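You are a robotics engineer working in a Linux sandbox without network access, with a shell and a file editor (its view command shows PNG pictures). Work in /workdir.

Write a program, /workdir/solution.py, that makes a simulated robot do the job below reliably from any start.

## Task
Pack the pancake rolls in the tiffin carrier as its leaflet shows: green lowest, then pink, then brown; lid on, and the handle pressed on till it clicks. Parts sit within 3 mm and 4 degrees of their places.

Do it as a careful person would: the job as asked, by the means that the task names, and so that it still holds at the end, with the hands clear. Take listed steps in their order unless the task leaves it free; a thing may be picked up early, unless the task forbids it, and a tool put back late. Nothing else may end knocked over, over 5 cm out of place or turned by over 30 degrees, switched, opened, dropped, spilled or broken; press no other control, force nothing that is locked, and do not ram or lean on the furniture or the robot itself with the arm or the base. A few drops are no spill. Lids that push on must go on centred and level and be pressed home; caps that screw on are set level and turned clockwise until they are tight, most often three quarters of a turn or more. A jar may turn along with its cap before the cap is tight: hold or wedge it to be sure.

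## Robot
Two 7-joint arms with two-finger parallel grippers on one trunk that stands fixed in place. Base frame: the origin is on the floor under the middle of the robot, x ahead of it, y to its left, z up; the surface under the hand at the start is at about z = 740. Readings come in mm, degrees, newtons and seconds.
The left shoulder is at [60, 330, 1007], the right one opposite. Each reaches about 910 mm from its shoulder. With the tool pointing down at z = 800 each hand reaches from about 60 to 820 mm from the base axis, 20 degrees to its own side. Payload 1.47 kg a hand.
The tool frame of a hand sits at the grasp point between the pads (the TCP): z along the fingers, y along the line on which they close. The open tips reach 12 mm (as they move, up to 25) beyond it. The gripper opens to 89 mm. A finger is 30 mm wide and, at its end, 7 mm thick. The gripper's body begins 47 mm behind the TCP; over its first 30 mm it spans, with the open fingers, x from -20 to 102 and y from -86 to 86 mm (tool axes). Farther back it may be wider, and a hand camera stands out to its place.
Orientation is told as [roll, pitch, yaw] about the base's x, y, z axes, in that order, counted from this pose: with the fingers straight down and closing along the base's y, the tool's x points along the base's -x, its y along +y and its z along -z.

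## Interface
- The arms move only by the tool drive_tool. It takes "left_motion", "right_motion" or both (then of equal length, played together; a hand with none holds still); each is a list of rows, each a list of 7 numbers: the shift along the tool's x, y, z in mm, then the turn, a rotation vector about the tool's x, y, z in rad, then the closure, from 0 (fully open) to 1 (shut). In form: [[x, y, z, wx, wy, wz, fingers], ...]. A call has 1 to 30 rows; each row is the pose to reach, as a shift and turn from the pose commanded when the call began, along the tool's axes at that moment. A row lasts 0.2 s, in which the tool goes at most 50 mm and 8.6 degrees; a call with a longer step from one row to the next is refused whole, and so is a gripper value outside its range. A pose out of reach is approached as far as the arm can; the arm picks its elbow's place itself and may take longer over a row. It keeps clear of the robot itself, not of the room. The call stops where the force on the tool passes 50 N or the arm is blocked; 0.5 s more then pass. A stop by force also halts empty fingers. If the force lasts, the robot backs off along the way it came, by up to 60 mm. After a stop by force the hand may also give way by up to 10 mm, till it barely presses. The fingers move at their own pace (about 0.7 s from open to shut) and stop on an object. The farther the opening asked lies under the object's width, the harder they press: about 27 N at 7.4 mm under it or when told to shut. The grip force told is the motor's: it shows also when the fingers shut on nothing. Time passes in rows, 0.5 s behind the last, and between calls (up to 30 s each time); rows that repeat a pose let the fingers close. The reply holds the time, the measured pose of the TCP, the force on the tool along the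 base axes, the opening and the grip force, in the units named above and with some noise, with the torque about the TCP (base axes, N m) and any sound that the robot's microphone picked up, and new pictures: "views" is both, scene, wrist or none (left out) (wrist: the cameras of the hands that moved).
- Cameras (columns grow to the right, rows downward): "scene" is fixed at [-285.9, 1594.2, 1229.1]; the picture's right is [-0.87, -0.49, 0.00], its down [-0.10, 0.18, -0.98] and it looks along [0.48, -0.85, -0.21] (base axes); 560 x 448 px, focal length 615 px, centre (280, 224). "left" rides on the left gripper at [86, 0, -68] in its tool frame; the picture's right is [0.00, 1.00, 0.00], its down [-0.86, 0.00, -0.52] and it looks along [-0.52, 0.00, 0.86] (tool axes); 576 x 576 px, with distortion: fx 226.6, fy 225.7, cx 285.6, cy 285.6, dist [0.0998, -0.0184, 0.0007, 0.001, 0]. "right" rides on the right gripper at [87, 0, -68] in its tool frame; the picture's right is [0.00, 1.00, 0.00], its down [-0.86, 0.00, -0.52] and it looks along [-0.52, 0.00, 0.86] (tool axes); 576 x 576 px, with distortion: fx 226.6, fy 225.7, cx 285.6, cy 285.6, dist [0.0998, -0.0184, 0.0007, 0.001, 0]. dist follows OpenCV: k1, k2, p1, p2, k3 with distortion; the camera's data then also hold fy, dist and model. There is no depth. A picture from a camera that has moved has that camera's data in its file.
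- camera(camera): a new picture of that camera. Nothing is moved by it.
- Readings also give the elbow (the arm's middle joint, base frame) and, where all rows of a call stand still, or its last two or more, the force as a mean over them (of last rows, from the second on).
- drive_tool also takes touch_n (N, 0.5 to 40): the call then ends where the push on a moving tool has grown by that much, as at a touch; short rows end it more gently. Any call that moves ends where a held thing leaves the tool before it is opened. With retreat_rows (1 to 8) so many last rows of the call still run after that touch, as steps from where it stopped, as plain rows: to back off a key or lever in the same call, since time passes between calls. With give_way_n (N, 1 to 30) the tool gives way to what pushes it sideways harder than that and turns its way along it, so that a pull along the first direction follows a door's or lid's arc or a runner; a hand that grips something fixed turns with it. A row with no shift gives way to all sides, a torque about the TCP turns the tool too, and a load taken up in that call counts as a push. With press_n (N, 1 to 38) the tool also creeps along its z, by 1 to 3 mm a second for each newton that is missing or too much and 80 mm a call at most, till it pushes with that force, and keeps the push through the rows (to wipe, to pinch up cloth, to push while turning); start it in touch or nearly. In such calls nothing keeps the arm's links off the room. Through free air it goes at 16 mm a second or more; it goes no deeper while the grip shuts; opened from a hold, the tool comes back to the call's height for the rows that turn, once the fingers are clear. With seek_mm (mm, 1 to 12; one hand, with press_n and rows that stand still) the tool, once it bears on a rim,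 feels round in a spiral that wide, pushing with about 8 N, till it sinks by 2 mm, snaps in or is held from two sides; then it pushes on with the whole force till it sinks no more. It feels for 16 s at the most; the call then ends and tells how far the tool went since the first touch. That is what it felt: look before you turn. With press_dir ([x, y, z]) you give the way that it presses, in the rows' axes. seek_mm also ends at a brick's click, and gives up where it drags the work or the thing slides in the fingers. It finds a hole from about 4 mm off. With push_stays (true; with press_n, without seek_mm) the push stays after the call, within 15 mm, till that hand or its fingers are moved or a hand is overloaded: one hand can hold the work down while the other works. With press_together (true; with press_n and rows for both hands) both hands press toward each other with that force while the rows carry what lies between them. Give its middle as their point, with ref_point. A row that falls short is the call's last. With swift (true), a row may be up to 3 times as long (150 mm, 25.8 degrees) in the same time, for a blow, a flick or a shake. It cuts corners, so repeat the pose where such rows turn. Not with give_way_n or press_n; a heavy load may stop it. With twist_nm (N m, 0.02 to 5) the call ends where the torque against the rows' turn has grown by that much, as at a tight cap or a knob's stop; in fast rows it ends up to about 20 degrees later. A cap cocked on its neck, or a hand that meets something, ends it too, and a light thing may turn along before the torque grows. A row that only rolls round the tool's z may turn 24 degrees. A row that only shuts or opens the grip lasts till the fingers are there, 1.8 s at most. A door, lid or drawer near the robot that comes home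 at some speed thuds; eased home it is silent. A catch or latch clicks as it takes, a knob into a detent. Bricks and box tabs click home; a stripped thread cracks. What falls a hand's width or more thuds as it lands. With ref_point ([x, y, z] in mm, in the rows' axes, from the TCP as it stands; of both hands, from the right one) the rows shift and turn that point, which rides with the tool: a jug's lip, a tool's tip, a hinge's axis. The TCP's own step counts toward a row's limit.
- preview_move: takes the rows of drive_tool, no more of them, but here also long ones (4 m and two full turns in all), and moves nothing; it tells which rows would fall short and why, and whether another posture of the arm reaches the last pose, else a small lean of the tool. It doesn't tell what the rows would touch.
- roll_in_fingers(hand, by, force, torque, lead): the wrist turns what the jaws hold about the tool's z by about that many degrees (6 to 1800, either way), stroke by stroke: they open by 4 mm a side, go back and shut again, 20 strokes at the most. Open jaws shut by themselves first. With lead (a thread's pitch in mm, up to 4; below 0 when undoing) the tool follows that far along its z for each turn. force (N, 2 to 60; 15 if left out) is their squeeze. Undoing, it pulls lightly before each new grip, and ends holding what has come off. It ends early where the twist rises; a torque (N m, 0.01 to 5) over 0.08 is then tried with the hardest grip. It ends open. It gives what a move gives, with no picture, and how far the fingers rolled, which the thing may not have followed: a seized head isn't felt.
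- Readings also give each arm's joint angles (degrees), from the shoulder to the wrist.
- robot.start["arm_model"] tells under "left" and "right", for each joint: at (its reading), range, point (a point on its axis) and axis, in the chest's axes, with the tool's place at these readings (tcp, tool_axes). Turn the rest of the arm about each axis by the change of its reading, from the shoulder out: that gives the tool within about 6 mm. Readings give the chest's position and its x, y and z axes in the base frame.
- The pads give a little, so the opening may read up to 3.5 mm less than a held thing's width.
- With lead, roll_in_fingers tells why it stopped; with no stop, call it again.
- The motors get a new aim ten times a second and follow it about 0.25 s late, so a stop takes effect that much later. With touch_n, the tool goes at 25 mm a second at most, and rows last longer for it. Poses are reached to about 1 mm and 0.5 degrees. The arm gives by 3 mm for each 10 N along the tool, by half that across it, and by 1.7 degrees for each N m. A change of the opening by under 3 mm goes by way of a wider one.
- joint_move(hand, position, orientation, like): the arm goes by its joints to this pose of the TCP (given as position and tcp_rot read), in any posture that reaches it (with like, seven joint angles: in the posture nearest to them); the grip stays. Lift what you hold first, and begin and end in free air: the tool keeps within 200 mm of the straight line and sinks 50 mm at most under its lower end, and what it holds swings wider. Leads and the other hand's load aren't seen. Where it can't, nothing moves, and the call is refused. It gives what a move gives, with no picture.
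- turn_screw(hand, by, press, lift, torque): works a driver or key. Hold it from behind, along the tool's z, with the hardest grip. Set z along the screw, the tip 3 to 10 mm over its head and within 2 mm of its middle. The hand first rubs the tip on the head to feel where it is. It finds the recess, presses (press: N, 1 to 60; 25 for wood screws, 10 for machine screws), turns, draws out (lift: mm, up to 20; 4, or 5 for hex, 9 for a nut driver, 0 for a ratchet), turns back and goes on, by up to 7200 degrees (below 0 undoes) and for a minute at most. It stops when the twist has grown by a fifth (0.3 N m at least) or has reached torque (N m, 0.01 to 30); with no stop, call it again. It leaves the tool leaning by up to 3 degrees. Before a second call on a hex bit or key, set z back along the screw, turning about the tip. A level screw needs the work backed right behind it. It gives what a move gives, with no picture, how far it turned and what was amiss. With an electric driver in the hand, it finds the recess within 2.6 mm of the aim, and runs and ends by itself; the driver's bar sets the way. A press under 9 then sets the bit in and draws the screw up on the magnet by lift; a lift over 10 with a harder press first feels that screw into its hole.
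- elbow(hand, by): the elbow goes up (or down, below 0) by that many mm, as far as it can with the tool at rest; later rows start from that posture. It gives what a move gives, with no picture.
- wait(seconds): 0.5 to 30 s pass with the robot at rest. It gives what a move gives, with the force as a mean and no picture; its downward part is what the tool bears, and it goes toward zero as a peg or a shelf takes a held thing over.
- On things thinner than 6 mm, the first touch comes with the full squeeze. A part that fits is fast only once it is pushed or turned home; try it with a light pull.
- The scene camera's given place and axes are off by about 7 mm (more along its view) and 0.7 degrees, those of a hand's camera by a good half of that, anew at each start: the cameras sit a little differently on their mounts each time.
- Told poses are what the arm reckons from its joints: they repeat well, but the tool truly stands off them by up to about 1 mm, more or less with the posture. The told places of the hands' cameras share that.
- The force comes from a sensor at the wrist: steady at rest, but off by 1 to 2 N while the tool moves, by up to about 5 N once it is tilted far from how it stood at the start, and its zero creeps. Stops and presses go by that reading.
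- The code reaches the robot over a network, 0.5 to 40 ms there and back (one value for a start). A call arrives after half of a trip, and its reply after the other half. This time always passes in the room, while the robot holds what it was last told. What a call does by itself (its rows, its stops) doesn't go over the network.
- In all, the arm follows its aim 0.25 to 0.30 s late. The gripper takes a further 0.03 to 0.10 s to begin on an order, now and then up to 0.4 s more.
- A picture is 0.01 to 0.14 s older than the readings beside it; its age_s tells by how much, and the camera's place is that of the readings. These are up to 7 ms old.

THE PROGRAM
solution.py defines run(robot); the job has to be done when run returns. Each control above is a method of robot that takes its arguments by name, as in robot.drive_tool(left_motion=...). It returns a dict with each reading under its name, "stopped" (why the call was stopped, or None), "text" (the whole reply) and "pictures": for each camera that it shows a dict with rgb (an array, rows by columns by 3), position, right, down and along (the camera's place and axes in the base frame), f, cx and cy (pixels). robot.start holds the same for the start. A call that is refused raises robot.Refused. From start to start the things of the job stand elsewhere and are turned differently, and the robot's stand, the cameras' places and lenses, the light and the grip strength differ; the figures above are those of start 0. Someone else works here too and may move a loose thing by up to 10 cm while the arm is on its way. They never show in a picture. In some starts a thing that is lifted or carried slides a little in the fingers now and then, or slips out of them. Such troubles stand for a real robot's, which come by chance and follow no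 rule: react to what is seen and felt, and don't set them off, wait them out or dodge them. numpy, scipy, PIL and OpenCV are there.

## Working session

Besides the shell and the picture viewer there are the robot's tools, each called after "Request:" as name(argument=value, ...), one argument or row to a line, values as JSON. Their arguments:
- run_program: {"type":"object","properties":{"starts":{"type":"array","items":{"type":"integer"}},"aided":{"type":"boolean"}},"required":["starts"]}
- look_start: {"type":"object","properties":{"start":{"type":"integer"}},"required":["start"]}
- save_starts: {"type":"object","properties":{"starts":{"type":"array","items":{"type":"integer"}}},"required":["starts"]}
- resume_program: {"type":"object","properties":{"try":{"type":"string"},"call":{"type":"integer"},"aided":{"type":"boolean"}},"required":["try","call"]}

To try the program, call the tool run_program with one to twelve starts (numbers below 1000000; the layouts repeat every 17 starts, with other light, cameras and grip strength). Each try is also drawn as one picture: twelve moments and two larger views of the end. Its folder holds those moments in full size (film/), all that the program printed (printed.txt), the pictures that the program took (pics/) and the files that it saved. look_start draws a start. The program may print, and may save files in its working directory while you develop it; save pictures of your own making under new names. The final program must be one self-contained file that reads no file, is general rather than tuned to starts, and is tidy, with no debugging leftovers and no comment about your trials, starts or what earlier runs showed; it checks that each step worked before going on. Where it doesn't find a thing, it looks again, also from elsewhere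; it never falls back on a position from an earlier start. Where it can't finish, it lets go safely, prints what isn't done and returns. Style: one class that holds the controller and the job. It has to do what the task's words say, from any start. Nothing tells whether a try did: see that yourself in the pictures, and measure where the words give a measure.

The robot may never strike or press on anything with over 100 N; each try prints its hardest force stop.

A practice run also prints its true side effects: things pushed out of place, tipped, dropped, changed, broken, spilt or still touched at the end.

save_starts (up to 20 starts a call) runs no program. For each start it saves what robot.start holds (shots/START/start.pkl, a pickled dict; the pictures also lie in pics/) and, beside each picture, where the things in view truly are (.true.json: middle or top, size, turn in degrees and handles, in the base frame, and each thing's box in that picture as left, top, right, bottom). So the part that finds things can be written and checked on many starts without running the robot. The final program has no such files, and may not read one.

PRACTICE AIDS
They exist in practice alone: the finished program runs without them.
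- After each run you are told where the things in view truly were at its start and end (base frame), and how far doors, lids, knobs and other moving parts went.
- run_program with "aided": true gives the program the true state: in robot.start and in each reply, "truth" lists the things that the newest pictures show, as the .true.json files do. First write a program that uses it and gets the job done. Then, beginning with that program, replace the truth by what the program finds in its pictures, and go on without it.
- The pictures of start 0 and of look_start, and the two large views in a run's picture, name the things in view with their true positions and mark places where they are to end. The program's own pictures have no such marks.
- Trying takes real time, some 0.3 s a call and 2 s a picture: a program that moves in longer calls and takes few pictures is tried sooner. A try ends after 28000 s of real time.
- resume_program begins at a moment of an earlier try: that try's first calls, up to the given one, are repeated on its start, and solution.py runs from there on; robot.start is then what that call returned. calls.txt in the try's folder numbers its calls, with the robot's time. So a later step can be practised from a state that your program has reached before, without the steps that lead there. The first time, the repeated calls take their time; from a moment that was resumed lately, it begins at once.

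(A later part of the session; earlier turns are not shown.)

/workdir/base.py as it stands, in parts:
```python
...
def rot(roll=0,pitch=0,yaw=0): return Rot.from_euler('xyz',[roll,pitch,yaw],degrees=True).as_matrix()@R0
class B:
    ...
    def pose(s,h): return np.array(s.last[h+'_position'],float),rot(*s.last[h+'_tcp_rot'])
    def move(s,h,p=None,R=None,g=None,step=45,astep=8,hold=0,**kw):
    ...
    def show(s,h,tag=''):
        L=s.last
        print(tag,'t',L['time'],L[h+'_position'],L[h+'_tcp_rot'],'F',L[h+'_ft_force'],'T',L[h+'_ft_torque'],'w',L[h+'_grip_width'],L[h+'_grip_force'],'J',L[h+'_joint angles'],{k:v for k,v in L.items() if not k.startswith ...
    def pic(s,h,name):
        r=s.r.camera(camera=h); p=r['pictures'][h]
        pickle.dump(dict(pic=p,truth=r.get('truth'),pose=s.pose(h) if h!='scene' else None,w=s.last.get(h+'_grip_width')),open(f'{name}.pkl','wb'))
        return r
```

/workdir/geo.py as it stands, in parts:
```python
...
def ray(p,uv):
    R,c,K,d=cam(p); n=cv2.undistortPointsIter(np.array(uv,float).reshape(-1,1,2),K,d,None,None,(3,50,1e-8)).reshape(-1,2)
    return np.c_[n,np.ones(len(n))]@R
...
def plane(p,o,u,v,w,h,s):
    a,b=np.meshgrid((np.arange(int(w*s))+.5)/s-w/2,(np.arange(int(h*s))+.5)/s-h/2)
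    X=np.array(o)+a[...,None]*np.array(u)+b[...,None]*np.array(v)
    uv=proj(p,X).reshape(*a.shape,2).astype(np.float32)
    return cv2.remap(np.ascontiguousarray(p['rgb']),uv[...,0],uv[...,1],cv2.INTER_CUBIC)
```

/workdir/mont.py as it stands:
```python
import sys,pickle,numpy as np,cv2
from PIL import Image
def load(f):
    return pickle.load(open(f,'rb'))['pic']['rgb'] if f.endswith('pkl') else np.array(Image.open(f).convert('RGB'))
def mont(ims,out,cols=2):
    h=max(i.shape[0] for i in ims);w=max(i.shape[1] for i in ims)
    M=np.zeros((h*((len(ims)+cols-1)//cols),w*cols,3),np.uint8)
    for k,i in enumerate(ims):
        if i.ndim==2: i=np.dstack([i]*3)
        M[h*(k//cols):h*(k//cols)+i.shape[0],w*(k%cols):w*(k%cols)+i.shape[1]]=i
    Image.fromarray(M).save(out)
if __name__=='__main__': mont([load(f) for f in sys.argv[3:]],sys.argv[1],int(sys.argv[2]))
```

View /workdir/pics/a.png

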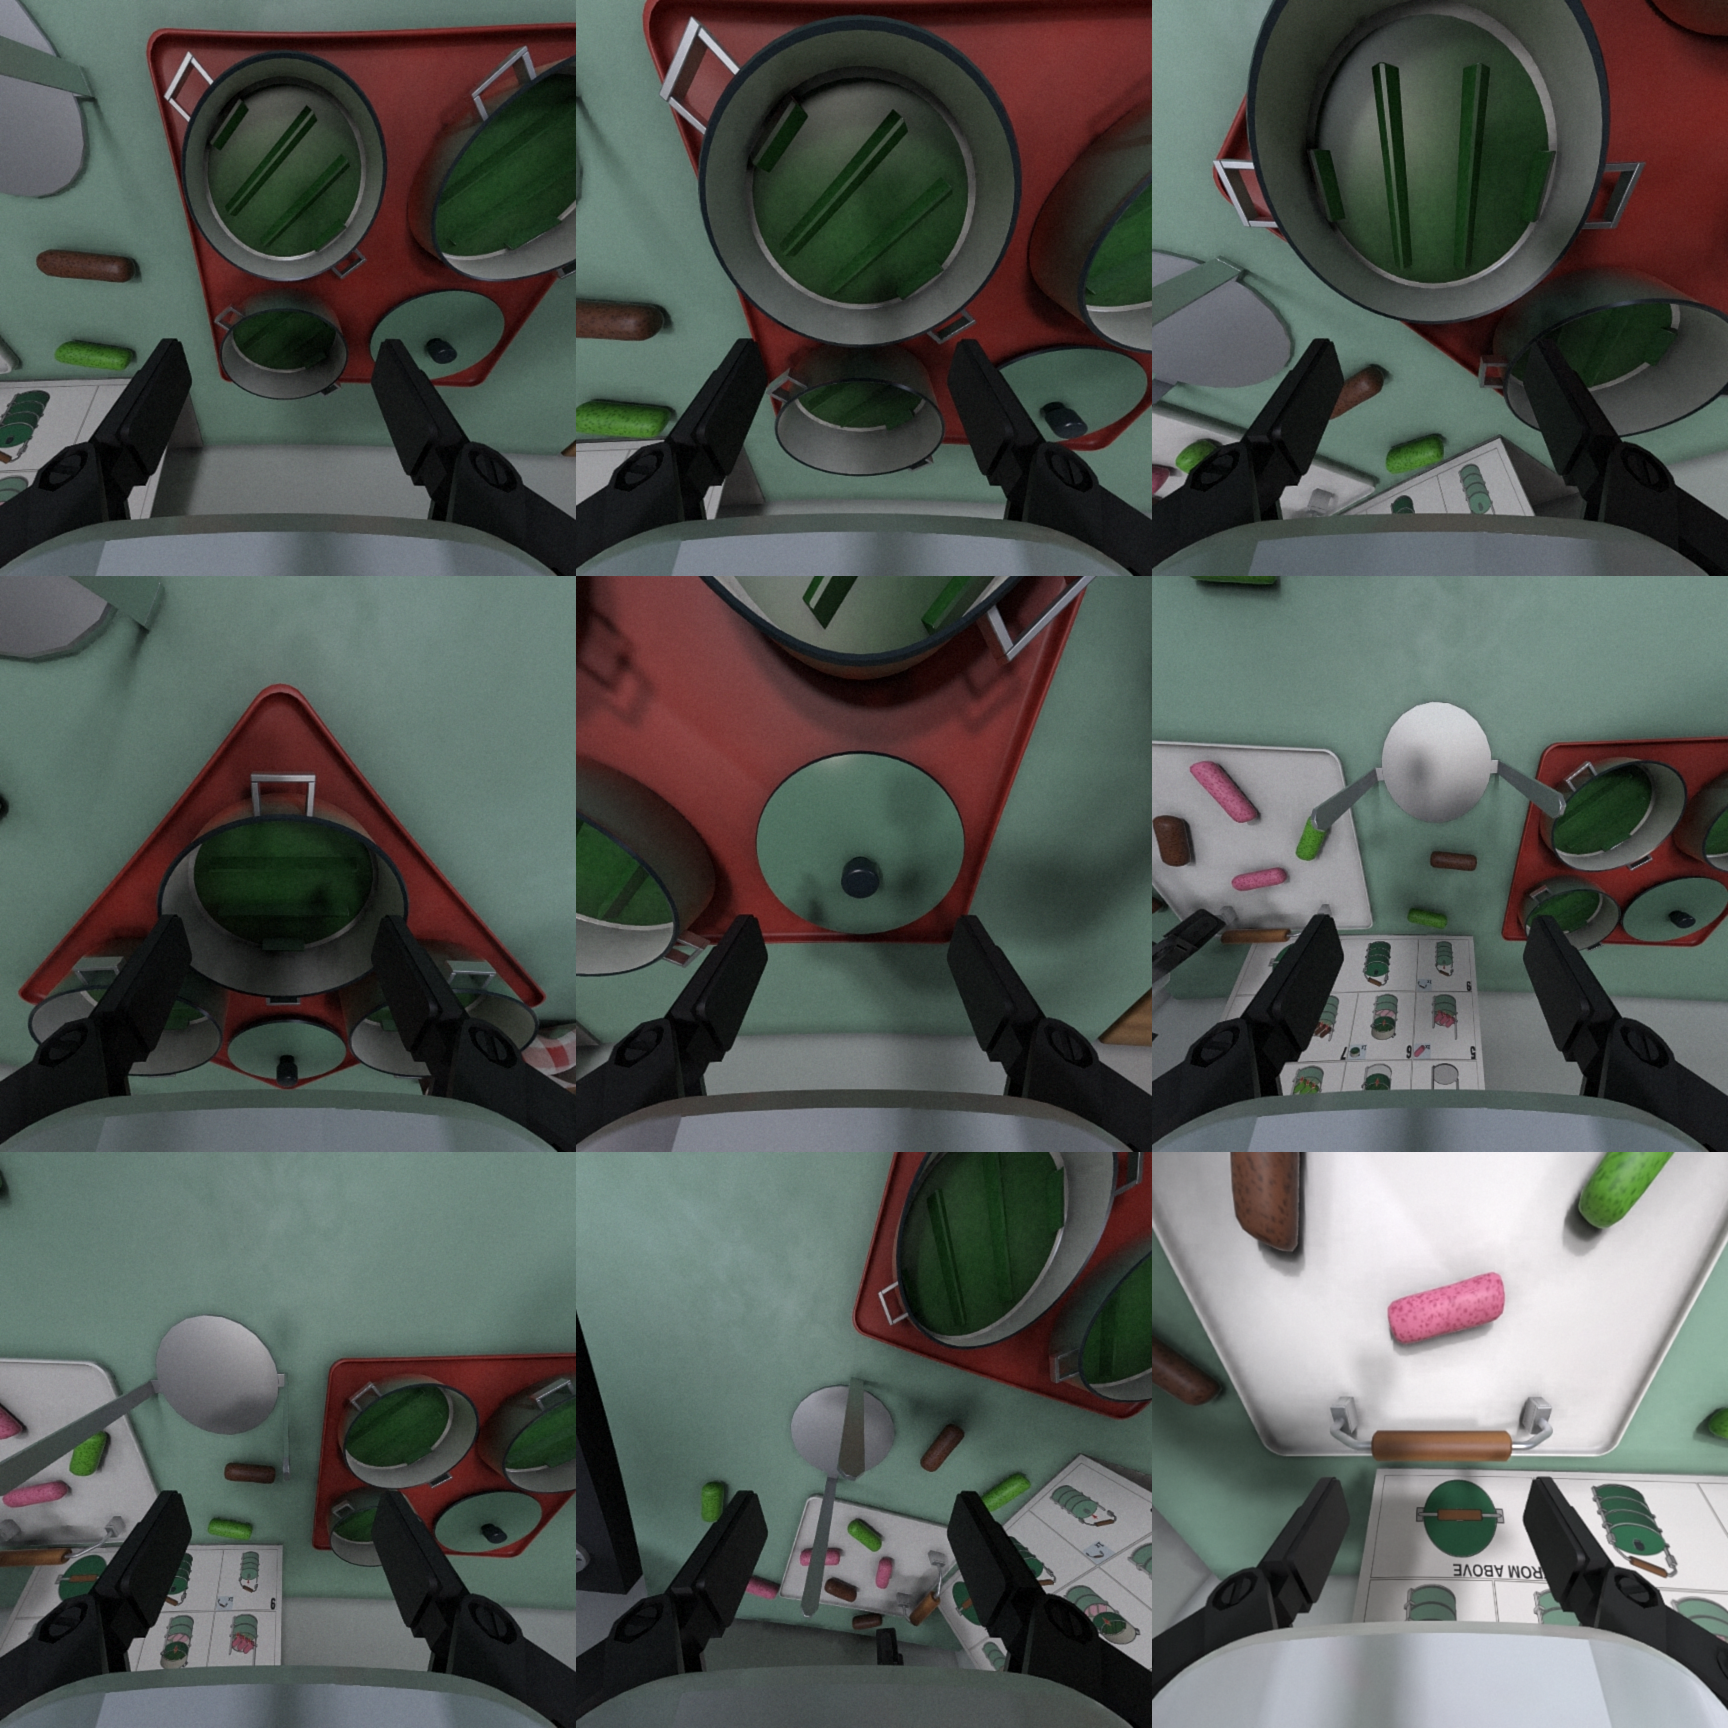

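```bash
cd /workdir; python3 -c "
from geo import *
from mont import *
ims=[]
for s in (0,1,13,16):
  d=pickle.load(open(f'shots/{s}/start.pkl','rb'))['pictures']
  a=plane(d['right'],[600,0,740],[0,-1,0],[-1,0,0],1600,1000,.5); b=plane(d['left'],[600,0,740],[0,-1,0],[-1,0,0],1600,1000,.5)
  a[:,:400]=b[:,:400]
  for y in range(-700,800,100): cv2.putText(a,str(y),(int(400-y/2),495),0,.35,(255,255,0)); cv2.line(a,(int(400-y/2),470),(int(400-y/2),500),(255,255,0))
  for x in range(200,1100,100): cv2.putText(a,str(x),(0,int(250-(x-600)/2)),0,.35,(255,255,0)); cv2.line(a,(0,int(250-(x-600)/2)),(30,int(250-(x-600)/2)),(255,255,0))
  ims.append(a)
mont(ims,'pics/a.png')
"
cat base.py > solution.py; cat >> solution.py <<'E'
def run(robot):
    b=B(robot)
    b.move('left',[430,250,1040],rot(0,0,90)); b.move('left',[430,330,1040],rot(0,0,180)); b.show('left')
    b.move('right',[430,-250,1040],rot(0,0,-90)); b.move('right',[430,-280,1040],rot(0,0,-180)); b.show('right')
    for h,L in (('right',[([520,-220,950],(0,0,180)),([620,-200,900],(0,25,180)),([620,-200,900],(0,15,-100)),([640,-220,880],(0,0,-50)),([600,-200,900],(20,0,-170)),([640,-250,900],(0,20,110)),([660,-220,870],(0,0,70)),([600,-200,900],(-20,10,170)),([620,-220,830],(0,35,180)),([660,-140,830],(0,45,180)),([660,-300,830],(0,45,180)),([650,-220,850],(0,0,180)),([400,-280,1040],(0,0,180))]),
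                ('left',[([520,330,950],(0,0,180)),([600,280,900],(0,25,180)),([560,280,860],(0,15,100)),([580,310,840],(0,0,45)),([500,280,860],(20,0,170)),([560,280,860],(0,20,-110)),([580,240,840],(0,0,-60)),([600,200,960],(-20,10,-170)),([482,219,820],(0,0,-135)),([660,460,830],(0,30,180)),([660,150,1000],(0,30,160)),([420,60,990],(0,0,180)),([440,60,960],(0,35,180)),([485,140,960],(0,30,90)),([420,200,900],(0,40,130)),([420,250,1050],(0,0,180))])):
        for i,(p,a) in enumerate(L):
            b.move(h,p,rot(*a),hold=1); b.show(h); b.pic(h,f'{h}{i:02d}')
    # silhouettes of the left gripper
    b.move('left',[400,60,1060],rot(0,0,180),g=.7,hold=3); b.show('left')
    b.move('right',[400,-200,1040],rot(0,30,-90))
    b.move('right',[420,-100,1020],rot(0,59,-90),hold=1); b.show('right')
    def sil(n):
        b.pic('right',n); pickle.dump((b.pose('left'),b.last['left_grip_width']),open(n+'.pose','wb'))
    sil('s0')
    b.move('left',[420,60,1060],rot(0,0,270),hold=1); b.show('left'); sil('s1')
    b.move('left',g=0,hold=3); sil('s2')
    b.move('left',[420,-10,1130],g=.7,hold=3); b.show('left'); sil('s3')
    b.move('left',[420,-10,1130],rot(0,0,180),hold=1); b.show('left'); sil('s4')
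    b.move('left',[420,130,1060],rot(0,0,180))
    b.move('left',[420,130,1060],rot(0,0,90),hold=1); b.show('left'); sil('s5')
    for g in (0,.1,.2,.3,.4,.5,.6,.65,.7,.75,.8,.9,1,.7,.5):
        b.move('left',g=g,hold=1); print(g,b.last['left_grip_width'],b.last['left_grip_force'])
E
sed -i 's/^            b.move(h,p,rot(\*a),hold=1); b.show(h)/            b.move(h,p,rot(*a),hold=1); b.show(h)/' solution.py; echo "    print('.'*1500)" >> solution.py
```

```text
(no output)
```

View /workdir/pics/a.png

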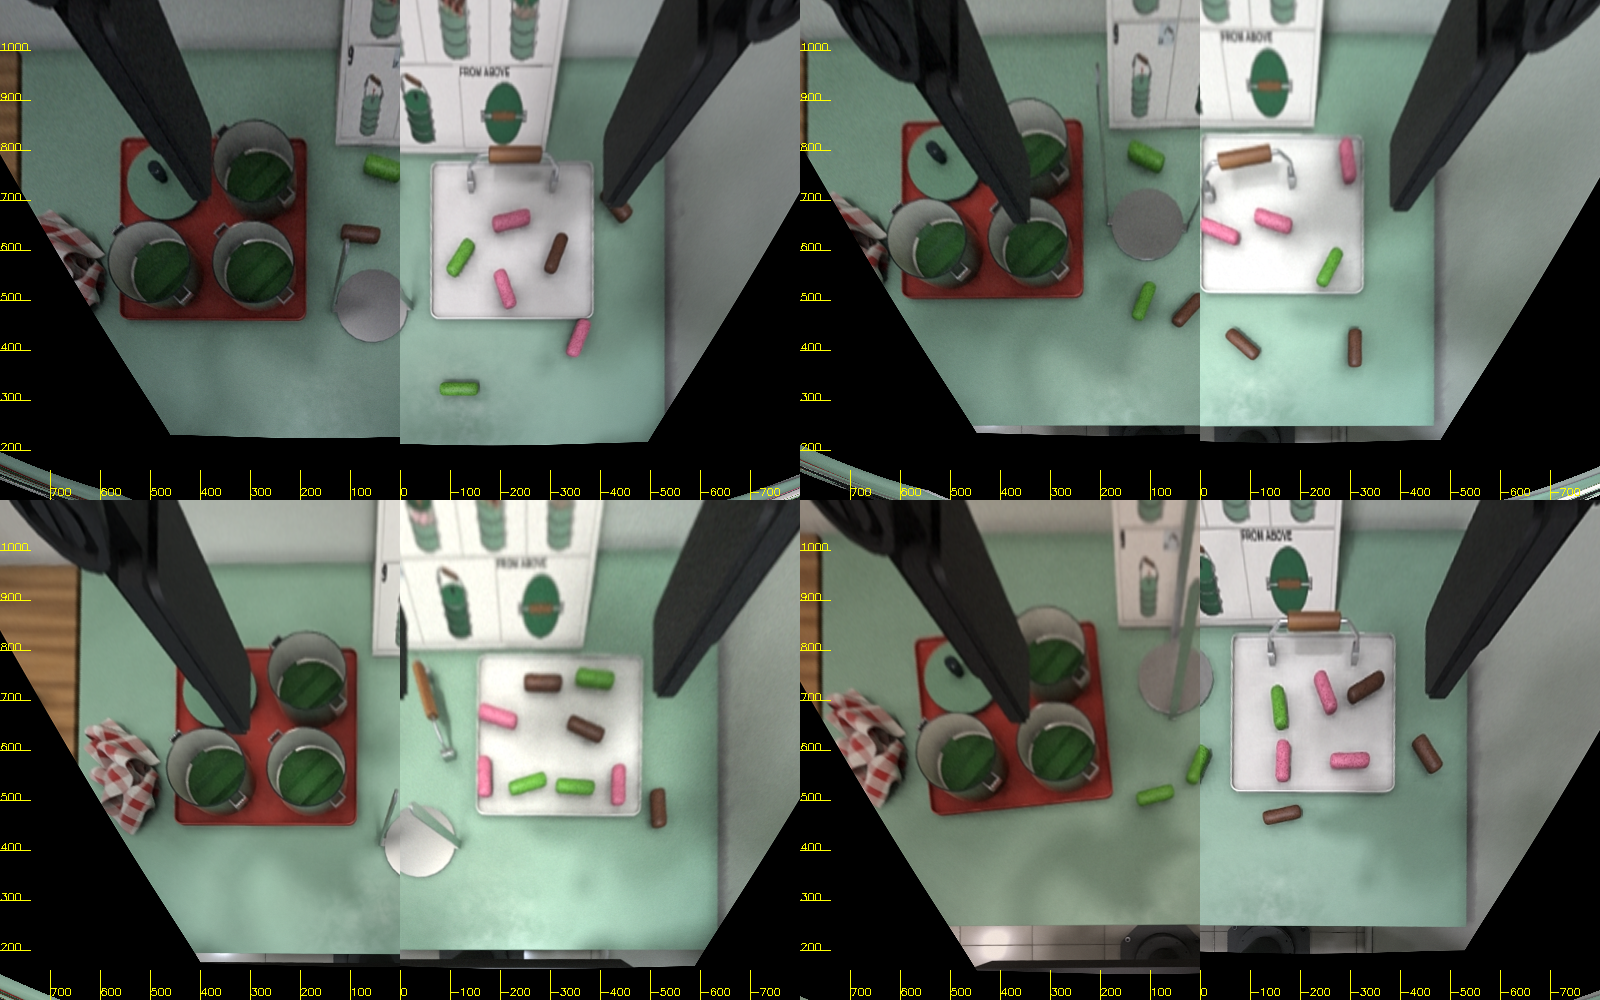

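```bash
cd /workdir; python3 - <<'E'
s=open('solution.py').read()
a=s.index("    # silhouettes"); b=s.index("    for g in (0,.1")
s=s[:a]+'''    def sil(n):
        b.show('left'); b.pic('right',n); pickle.dump((b.pose('left'),b.last['left_grip_width']),open(n+'.pose','wb'))
    rz=lambda a: Rot.from_euler('z',a,degrees=True).as_matrix()
    L=rot(0,45,90)
    b.move('left',[420,20,1000],L,g=.7,hold=3)
    b.move('right',[420,-200,1060],rot(0,30,-90))
    b.move('right',[420,-50,1110],rot(0,76,-90),hold=1); b.show('right')
    sil('s0')
    b.move('left',None,L@rz(-90),hold=1); sil('s1')
    b.move('left',None,L@rz(-180),hold=1); sil('s2')
    b.move('left',g=0,hold=3); sil('s3')
    b.move('left',None,L@rz(-135),g=.7,hold=3); sil('s4')
    b.move('left',[420,60,1040],L@rz(-90),hold=1); sil('s5')
    b.move('left',None,L@rz(-180),hold=1); sil('s6')
    b.move('left',[420,50,1110],None,hold=1); sil('s7')
    b.move('left',None,L@rz(-90),hold=1); sil('s8')
'''+s[b:]
open('solution.py','w').write(s)
E
```

```text
(no output)
```

Request:
run_program(
  starts=[0],
  aided=true,
)

```text
start 0: the program ran to its end; ended at 129 s after 97 calls; force stops 0; side effects: none; picture: runs/004_start0/film.png
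truly, at the start (base frame, mm): carrier frame middle [485.0, 60.0, 830.0], turned -86.0 degrees; enamel tin middle [543.0, 280.0, 766.0], turned -135.0 degrees; green pancake roll middle [745.0, 44.0, 752.0], turned 74.0 degrees; green pancake roll middle [579.0, -120.0, 756.0], turned 148.0 degrees; green pancake roll middle [325.0, -117.0, 752.0], turned 90.0 degrees; enamel tin middle [543.0, 460.0, 766.0], turned -135.0 degrees; pink pancake roll middle [518.0, -206.0, 756.0], turned -161.0 degrees; pink pancake roll middle [424.0, -350.0, 752.0], turned -21.0 degrees; pink pancake roll middle [651.0, -218.0, 756.0], turned -77.0 degrees; enamel tin middle [717.0, 280.0, 766.0], turned -135.0 degrees; brown pancake roll middle [687.0, -423.0, 752.0], turned 39.0 degrees; brown pancake roll middle [619.0, 88.0, 752.0], turned -96.0 degrees; brown pancake roll middle [587.0, -305.0, 756.0], turned -20.0 degrees; enamel lid middle [717.0, 460.0, 762.0], turned -90.0 degrees; carrier handle middle [728.0, -220.0, 778.0], turned -90.0 degrees; white parts tray middle [618.0, -220.0, 746.0], turned -90.0 degrees
truly, at the end (base frame, mm): carrier frame middle [485.0, 60.0, 830.0], turned -86.0 degrees; enamel tin middle [543.0, 280.0, 766.0], turned -135.0 degrees; green pancake roll middle [745.0, 44.0, 752.0], turned 74.0 degrees; green pancake roll middle [579.0, -120.0, 756.0], turned 148.0 degrees; green pancake roll middle [325.0, -117.0, 752.0], turned 90.0 degrees; enamel tin middle [543.0, 460.0, 766.0], turned -135.0 degrees; pink pancake roll middle [518.0, -206.0, 756.0], turned -161.0 degrees; pink pancake roll middle [424.0, -350.0, 752.0], turned -21.0 degrees; pink pancake roll middle [651.0, -218.0, 756.0], turned -77.0 degrees; enamel tin middle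 [717.0, 280.0, 766.0], turned -135.0 degrees; brown pancake roll middle [687.0, -423.0, 752.0], turned 39.0 degrees; brown pancake roll middle [619.0, 88.0, 752.0], turned -96.0 degrees; brown pancake roll middle [587.0, -305.0, 756.0], turned -20.0 degrees; enamel lid middle [717.0, 460.0, 762.0], turned -90.0 degrees; carrier handle middle [728.0, -220.0, 778.0], turned -90.0 degrees
 [20.8, -12.0, 5.6, 134.8, 57.1, 50.4, 80.6] {}
 t 100.9 [419.7, 19.7, 999.8] [35.2, -30.2, -144.7] F [-0.1, 0.0, 0.3] T [0.01, -0.03, 0.03] w 26.5 0.2 J [23.1, -12.1, 3.4, 135.0, 57.1, 50.0, 35.7] {}
 t 102.9 [420.2, 60.3, 1039.9] [45.0, 0.0, 179.9] F [-0.1, -0.1, 0.1] T [0.0, -0.02, 0.02] w 26.5 0.0 J [23.0, -17.8, -3.0, 134.0, 50.5, 57.7, -6.1] {}
 t 106.1 [420.2, 59.8, 1039.5] [0.0, -44.9, -90.1] F [0.3, -0.1, 0.2] T [0.02, 0.01, -0.01] w 26.5 0.0 J [14.7, -17.6, 4.4, 133.6, 52.6, 59.5, 82.5] {}
 t 107.3 [419.9, 50.3, 1110.2] [0.1, -44.9, -90.2] F [0.4, 0.1, -0.1] T [-0.04, 0.02, -0.03] w 26.5 0.1 J [14.2, -19.5, 4.8, 124.9, 48.7, 66.4, 91.4] {}
 t 110.6 [420.4, 49.3, 1110.4] [45.1, 0.0, 179.7] F [0.0, 0.1, 0.3] T [0.0, -0.02, 0.02] w 26.5 0.1 J [23.1, -19.4, -2.7, 125.2, 46.4, 64.4, 2.9] {}
0 88.9 0.0
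0.1 80.0 0.0
0.2 71.0 0.0
0.3 62.0 0.1
0.4 52.6 0.2
0.5 44.9 0.0
0.6 35.9 0.1
0.65 30.8 0.1
0.7 26.9 0.1
0.75 21.8 0.1
0.8 17.9 0.0
0.9 8.2 0.1
1 0.0 22.4
0.7 26.9 0.0
0.5 44.9 0.1
............................................................................................................................................................................................................................................................................................................................................................................................................................................................................................................................................................................................................................................................................................................................................................................................................................................................................................................................................................................................................................................................................................................................................................................................................................................................................................................................................................................................................................................................................................................................................................
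```

```bash
cd /workdir; R=runs/004_start0; sed 's/ F \[.*w / /' $R/printed.txt | cut -c1-140 | head -36
python3 -c "
from geo import *
from mont import *
ims=[]
for n,ax in (('s0',1),('s1',0),('s2',1),('s5',0),('s6',1),('s8',0)):
  p=pickle.load(open(f'$R/{n}.pkl','rb'))['pic']; (t,Q),w=pickle.load(open(f'$R/{n}.pose','rb'))
  a=plane(p,t-Q[:,2]*90,Q[:,ax],Q[:,2],240,260,2.2)
  a=(255*(a/255.)**.6).astype(np.uint8)
  for u in range(-120,121,20): x=int((u+120)*2.2); a[::4,min(x,527)]=(255,255,0); cv2.putText(a,str(u),(x,10),0,.35,(255,0,0))
  for v in range(-220,40,20): y=int((v+220)*2.2); a[y,::4]=(255,255,0); cv2.putText(a,str(v),(0,y),0,.35,(255,0,0))
  ims.append(a); print(n,Q.T@(p['position']-t))
mont(ims,'pics/a.png',3)
"
```

```text
 t 6.0 [430.7, 329.5, 1040.1] [-0.1, 0.1, -179.9] 88.9 0.1 J [4.9, -21.2, -4.0, 125.9, -1.6, 75.2, 1.6] {}
 t 11.9 [429.9, -279.9, 1039.7] [-0.1, 0.1, -179.9] 88.9 0.1 J [21.7, -21.1, -11.8, 125.5, -4.3, 75.1, 11.6] {}
 t 13.5 [519.2, -220.4, 949.3] [-0.1, 0.0, -179.8] 88.9 0.1 J [23.7, 1.5, -10.4, 118.2, 0.4, 60.3, 12.9] {}
 t 15.1 [619.7, -200.0, 900.4] [0.2, 25.0, -179.8] 88.9 0.1 J [25.1, 11.6, -11.5, 124.0, -11.0, 20.8, 23.6] {}
 t 18.1 [619.4, -200.3, 900.1] [0.0, 15.2, -99.9] 88.9 0.1 J [-0.9, 20.5, 10.4, 104.1, 13.8, 51.6, -79.5] {}
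 t 20.3 [639.7, -220.4, 879.7] [0.0, 0.0, -49.9] 88.9 0.2 J [1.9, 28.0, 10.6, 94.3, -5.8, 58.2, -115.7] {}
 t 24.3 [600.1, -200.2, 900.0] [20.0, 0.3, -170.0] 88.9 0.1 J [29.4, 22.6, -10.0, 100.0, -18.1, 62.2, 19.2] {}
 t 27.4 [639.6, -250.3, 900.1] [0.0, 19.9, 110.1] 88.9 0.1 J [36.0, 26.1, -25.5, 98.8, -10.8, 55.3, 88.9] {}
 t 29.4 [660.1, -220.1, 869.7] [0.1, -0.1, 70.1] 88.9 0.0 J [28.1, 34.3, -22.8, 88.5, 14.8, 60.2, 111.4] {}
 t 32.8 [599.6, -200.5, 899.8] [-19.9, 10.2, 170.2] 88.9 0.1 J [10.8, 11.3, -1.2, 119.9, 27.5, 35.6, -3.0] {}
 t 34.5 [620.0, -220.4, 829.8] [0.2, 34.8, -179.9] 88.9 0.0 J [39.3, 22.2, -26.5, 133.8, 1.9, -7.5, 15.4] {}
 t 35.9 [660.3, -139.8, 830.0] [-0.2, 45.0, 179.8] 88.9 0.0 J [55.4, 36.4, -34.9, 124.4, 11.0, -15.4, 21.7] {}
 t 37.5 [659.6, -299.7, 829.7] [-0.2, 45.0, 179.8] 88.9 0.1 J [19.8, 28.3, -19.9, 132.1, -12.3, -24.7, 19.4] {}
 t 39.5 [649.9, -220.6, 849.7] [0.1, 0.1, -179.7] 88.9 0.0 J [4.3, 31.8, 7.7, 93.3, -5.1, 55.1, 13.4] {}
 t 42.1 [399.6, -280.4, 1039.8] [0.1, 0.2, -179.8] 88.9 0.2 J [1.1, -26.9, 5.9, 130.4, 2.6, 76.1, 5.5] {}
 t 43.5 [520.2, 329.6, 949.9] [-0.2, 0.0, 179.9] 88.9 0.0 J [4.9, -0.7, -4.8, 120.7, -0.2, 60.0, 0.2] {}
 t 45.1 [600.0, 279.5, 900.2] [-0.2, 24.9, 180.0] 88.9 0.1 J [8.1, 5.8, -2.6, 131.7, -7.2, 17.8, 11.8] {}
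 t 48.2 [560.2, 279.7, 860.3] [0.1, 15.0, 99.8] 88.9 0.1 J [-8.1, 12.7, 9.1, 121.4, 18.3, 44.8, -92.3] {}
 t 50.6 [579.4, 309.6, 840.4] [0.0, 0.1, 44.9] 88.9 0.1 J [-8.1, 18.9, 10.9, 115.1, -4.9, 46.5, -129.4] {}
 t 54.6 [499.7, 279.7, 859.5] [19.9, 0.0, 170.0] 88.9 0.1 J [-3.4, 6.7, 1.8, 128.4, 24.9, 51.8, -28.3] {}
 t 57.6 [560.3, 279.9, 860.4] [-0.2, 20.2, -110.0] 88.9 0.1 J [15.5, 13.1, -3.0, 121.1, -27.2, 46.7, 101.6] {}
 t 59.8 [579.6, 240.1, 840.2] [-0.1, 0.0, -59.8] 88.9 0.1 J [12.7, 19.9, -3.1, 113.3, 1.5, 46.9, 129.0] {}
 t 63.4 [600.4, 199.7, 960.1] [-20.3, 10.0, -170.0] 88.9 0.1 J [15.5, 18.6, 7.9, 96.0, -26.3, 70.9, 44.7] {}
 t 65.2 [482.0, 219.2, 820.3] [-0.3, 0.4, -135.0] 88.9 0.1 J [8.4, 7.5, 6.5, 134.9, -2.1, 37.8, 61.5] {}
 t 67.6 [660.0, 460.2, 830.7] [-0.2, 30.0, 179.9] 88.9 0.0 J [-31.6, 26.5, 18.8, 121.0, -1.0, 4.7, -15.9] {}
 t 70.0 [659.5, 149.0, 1000.1] [-0.1, 30.0, 159.9] 88.9 0.1 J [-8.6, 11.3, 26.2, 110.7, -6.1, 29.2, 0.4] {}
 t 72.0 [419.3, 59.7, 990.1] [-0.2, 0.1, 180.0] 88.9 0.0 J [2.7, -5.5, 33.2, 118.2, 3.1, 66.5, 34.5] {}
 t 73.9 [439.5, 59.8, 959.8] [0.0, 35.1, -179.9] 88.9 0.1 J [-7.4, -21.5, 47.8, 144.8, -17.4, 24.0, 56.5] {}
 t 77.1 [485.0, 140.0, 960.4] [-0.1, 29.8, 89.9] 88.9 0.1 J [50.5, -5.8, -37.1, 128.2, 32.3, 53.7, -95.6] {}
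 t 79.1 [419.2, 200.2, 900.5] [0.0, 39.9, 130.1] 88.9 0.2 J [46.2, -29.9, -30.1, 165.9, 46.6, 9.7, -78.8] {}
 t 81.5 [420.3, 250.1, 1050.2] [-0.1, 0.0, -179.9] 88.9 0.0 J [-3.9, -22.2, 13.6, 124.4, 5.1, 77.2, 7.8] {}
 t 90.2 [420.2, -51.0, 1110.1] [0.4, 75.9, -89.5] 88.9 0.1 J [44.3, -21.4, -29.9, 137.5, 75.3, 64.4, -115.0] {}
 t 90.2 [420.0, 20.4, 1000.6] [-0.4, 45.0, 89.6] 26.9 0.1 J [32.4, -12.3, -5.2, 135.4, 55.4, 48.2, -98.6] {}
 t 93.5 [419.8, 20.0, 1000.2] [44.9, -0.1, 179.9] 26.9 0.1 J [26.4, -12.1, 0.3, 135.0, 56.3, 49.5, -8.9] {}
 t 96.7 [420.1, 19.8, 999.5] [-0.1, -44.8, -90.1] 26.9 0.0 J [20.7, -12.0, 5.6, 134.8, 57.1, 50.4, 80.6] {}
 t 98.5 [420.1, 19.8, 999.6] [-0.1, -44.8, -90.1] 88.5 0.0 J [20.8, -12.0, 5.6, 134.8, 57.1, 50.4, 80.6] {}
s0 [230.58255023  -1.8726011  -65.68371864]
s1 [  0.53628576 230.54201469 -66.73096629]
s2 [-230.70554932    0.4843002   -67.69959355]
s5 [  0.5729689  230.94053606  -9.75861226]
s6 [-230.92216545    0.57227077  -10.7273486 ]
s8 [  0.86183137 173.3948519   32.61567998]
```

View /workdir/pics/a.png

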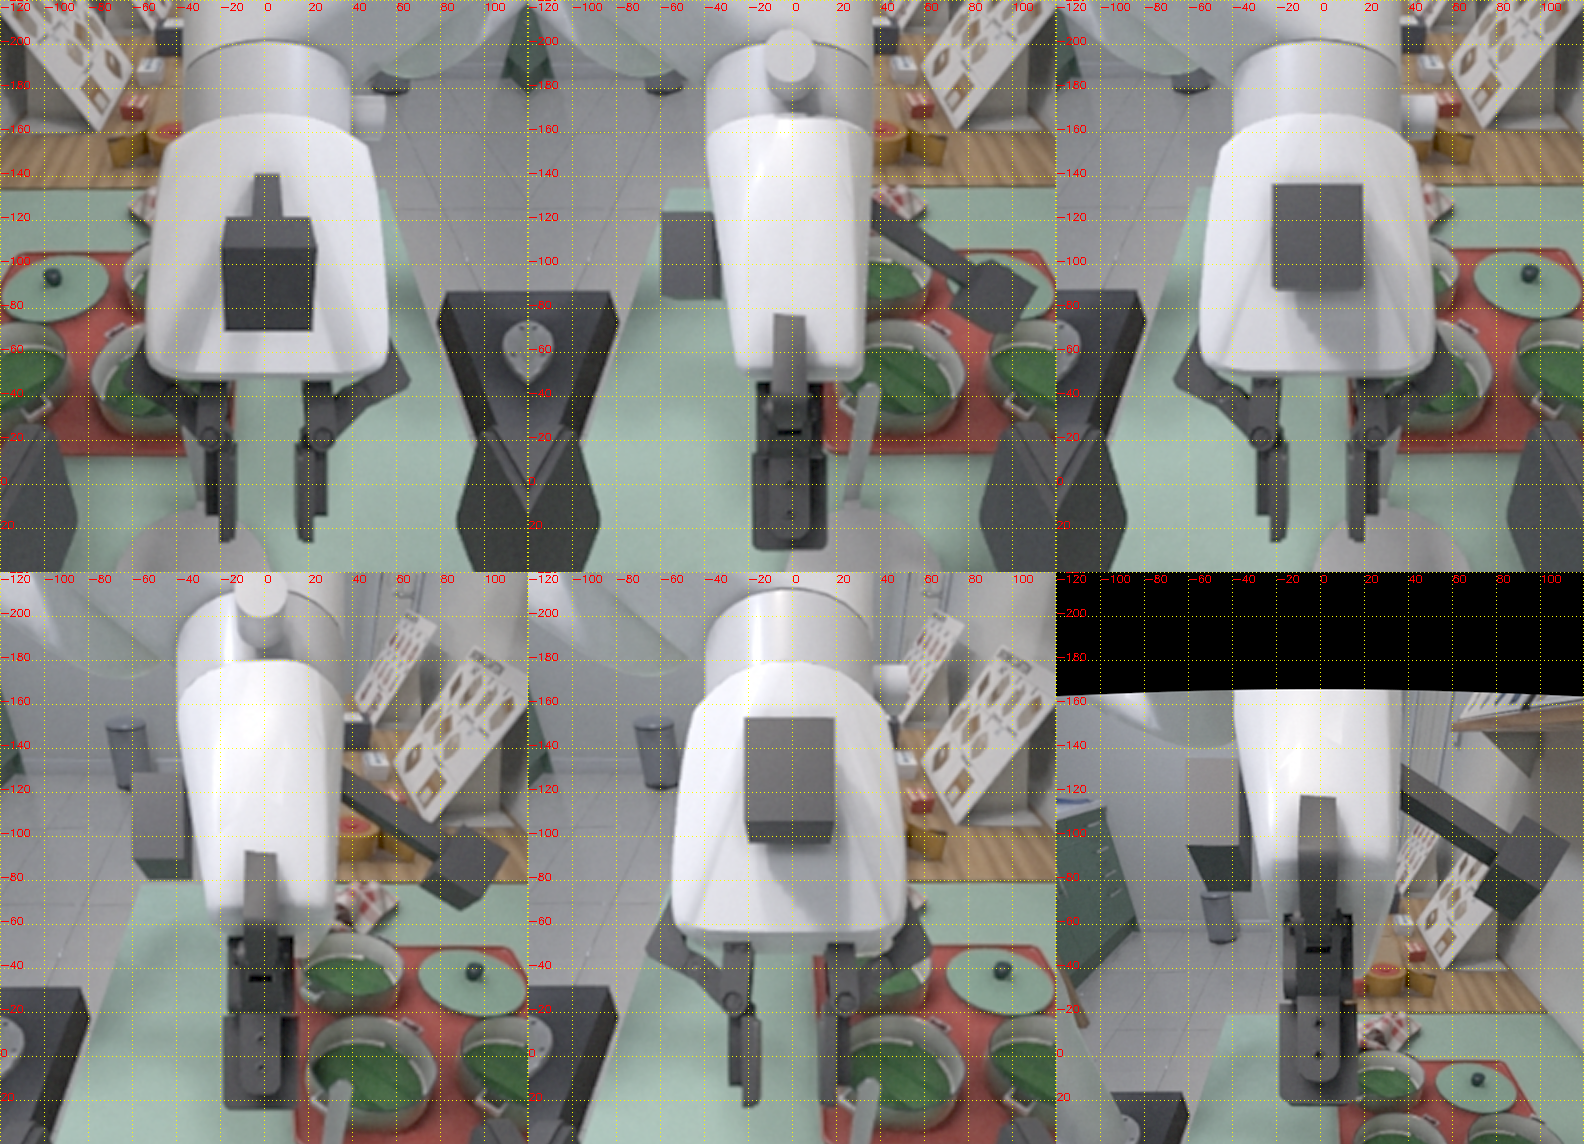

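```bash
cd /workdir; cat > ba.py <<'E'
from geo import *
from scipy.spatial.transform import Rotation as Rot
from scipy.optimize import least_squares
import glob,itertools
np.set_printoptions(precision=2,suppress=True,linewidth=150)
def corr(p,x):
    q=dict(p); R=np.array([p['right'],p['down'],p['along']]).T
    U,_,V=np.linalg.svd(R);R=U@V
    q['position']=p['position']+R@x[:3]; R=R@Rot.from_rotvec(np.radians(x[3:6])).as_matrix()
    q['right'],q['down'],q['along']=R.T
    if len(x)>6:
        q['f']=p['f']+x[6];q['fy']=p['fy']+x[7];q['cx']=p['cx']+x[8];q['cy']=p['cy']+x[9];q['dist']=p['dist']+np.r_[x[10:12]/100,0,0,0]
    return q
if __name__=='__main__':
  for h in('right','left'):
    P=[pickle.load(open(f,'rb'))['pic'] for f in sorted(glob.glob(f'runs/004_start0/{h}*.pkl'))]
    sift=cv2.SIFT_create(contrastThreshold=.015,enable_precise_upscale=True); F=[]
    dark=np.max([p['rgb'].max(2) for p in P],0)<70; dark[470:]=1
    m=(1-cv2.dilate(dark.astype(np.uint8),np.ones((15,15))))
    for p in P:
        k,d=sift.detectAndCompute(cv2.cvtColor(p['rgb'],cv2.COLOR_RGB2GRAY),m); s=np.array([a.size<10 for a in k]); F.append((np.array([a.pt for a in k])[s],d[s]))
    def epi(p,q,a,b):
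        r=ray(p,a);s=ray(q,b);r/=np.linalg.norm(r,axis=1)[:,None];s/=np.linalg.norm(s,axis=1)[:,None]
        t=q['position']-p['position'];n1=np.cross(t,r);n2=np.cross(t,s)
        return 226*(n1*s).sum(1)/np.sqrt((n1**2).sum(1)+(n2**2).sum(1))
    M=[]
    for i,j in itertools.combinations(range(len(P)),2):
        mm=[(a.queryIdx,a.trainIdx) for a,b in cv2.BFMatcher().knnMatch(F[i][1],F[j][1],k=2) if a.distance<.75*b.distance]
        if len(mm)<5: continue
        mm=np.array(mm);a=F[i][0][mm[:,0]];b=F[j][0][mm[:,1]];ok=abs(epi(P[i],P[j],a,b))<8
        if ok.sum()>3: M.append((i,j,a[ok],b[ok]))
    def res(x):
        Q=[corr(p,x) for p in P]
        return np.concatenate([epi(Q[i],Q[j],a,b) for i,j,a,b in M])
    x=np.zeros(6);print(h,len(res(x)),np.median(abs(res(x))))
    for fs in(1,.3): x=least_squares(res,x,loss='cauchy',f_scale=fs,diff_step=None).x
    print(x,np.median(abs(res(x)))); np.save(f'he0_{h}.npy',x)
    x=least_squares(res,np.r_[x,np.zeros(6)],loss='cauchy',f_scale=.3).x
    print(x,np.median(abs(res(x))))
E
python3 ba.py
```

```text
right 1295 1.446808487073682
[ 0.64  3.23 -1.12 -0.09  0.23  0.02] 0.33909519346254396
[ 1.17  3.41 -2.02 -0.11  0.21  0.02  0.64  0.27  0.49  0.13  0.37 -0.11] 0.32298282271834583
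left 1009 1.8559130018607155
[ 1.97 -2.6   1.68  0.02  0.16 -0.21] 0.8945383966402367
[ 1.27 -2.38  1.23 -0.06  0.09 -0.23  1.89  1.43 -1.14  0.56 -0.79  0.24] 0.8483015084036778
```

```bash
cd /workdir; cat > meas.py <<'E'
from ba import *
from mont import *
def L(n,run='004'):
    p=pickle.load(open(f'runs/{run}_start0/{n}.pkl','rb'))['pic']
    return corr(p,np.load('he0_left.npy' if n[0] in 'tf' or n.startswith(('left','l0')) else 'he0_right.npy'))
def grid(p,o,u,v,w,h,s,g=10,gam=.7):
    a=plane(p,o,u,v,w,h,s); a=(255*(a/255.)**gam).astype(np.uint8)
    for k in range(-int(w/2/g)*g,int(w/2),g): x=int((k+w/2)*s); a[::6,x]=(255,255,0); cv2.putText(a,str(k),(x,10),0,.3,(255,255,255))
    for k in range(-int(h/2/g)*g,int(h/2),g): y=int((k+h/2)*s); a[y,::6]=(255,255,0); cv2.putText(a,str(k),(0,y),0,.3,(255,255,255))
    return a
def ax(d): d=np.radians(d); return np.array([np.cos(d),np.sin(d),0])
E
python3 -c "
from meas import *
u,v=ax(45),ax(-45)
ims=[grid(L('left08'),[543,280,z],u,v,190,160,4) for z in (788,748)]+[grid(L('t2','003'),[543,280,z],u,v,190,160,4) for z in (780,755)]
mont(ims,'pics/a.png',2)
mont([L(n)['rgb'][:420] for n in ('left09','left12','left13','left14','right08','right09')],'pics/b.png',3)
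"
```

```text
(no output)
```

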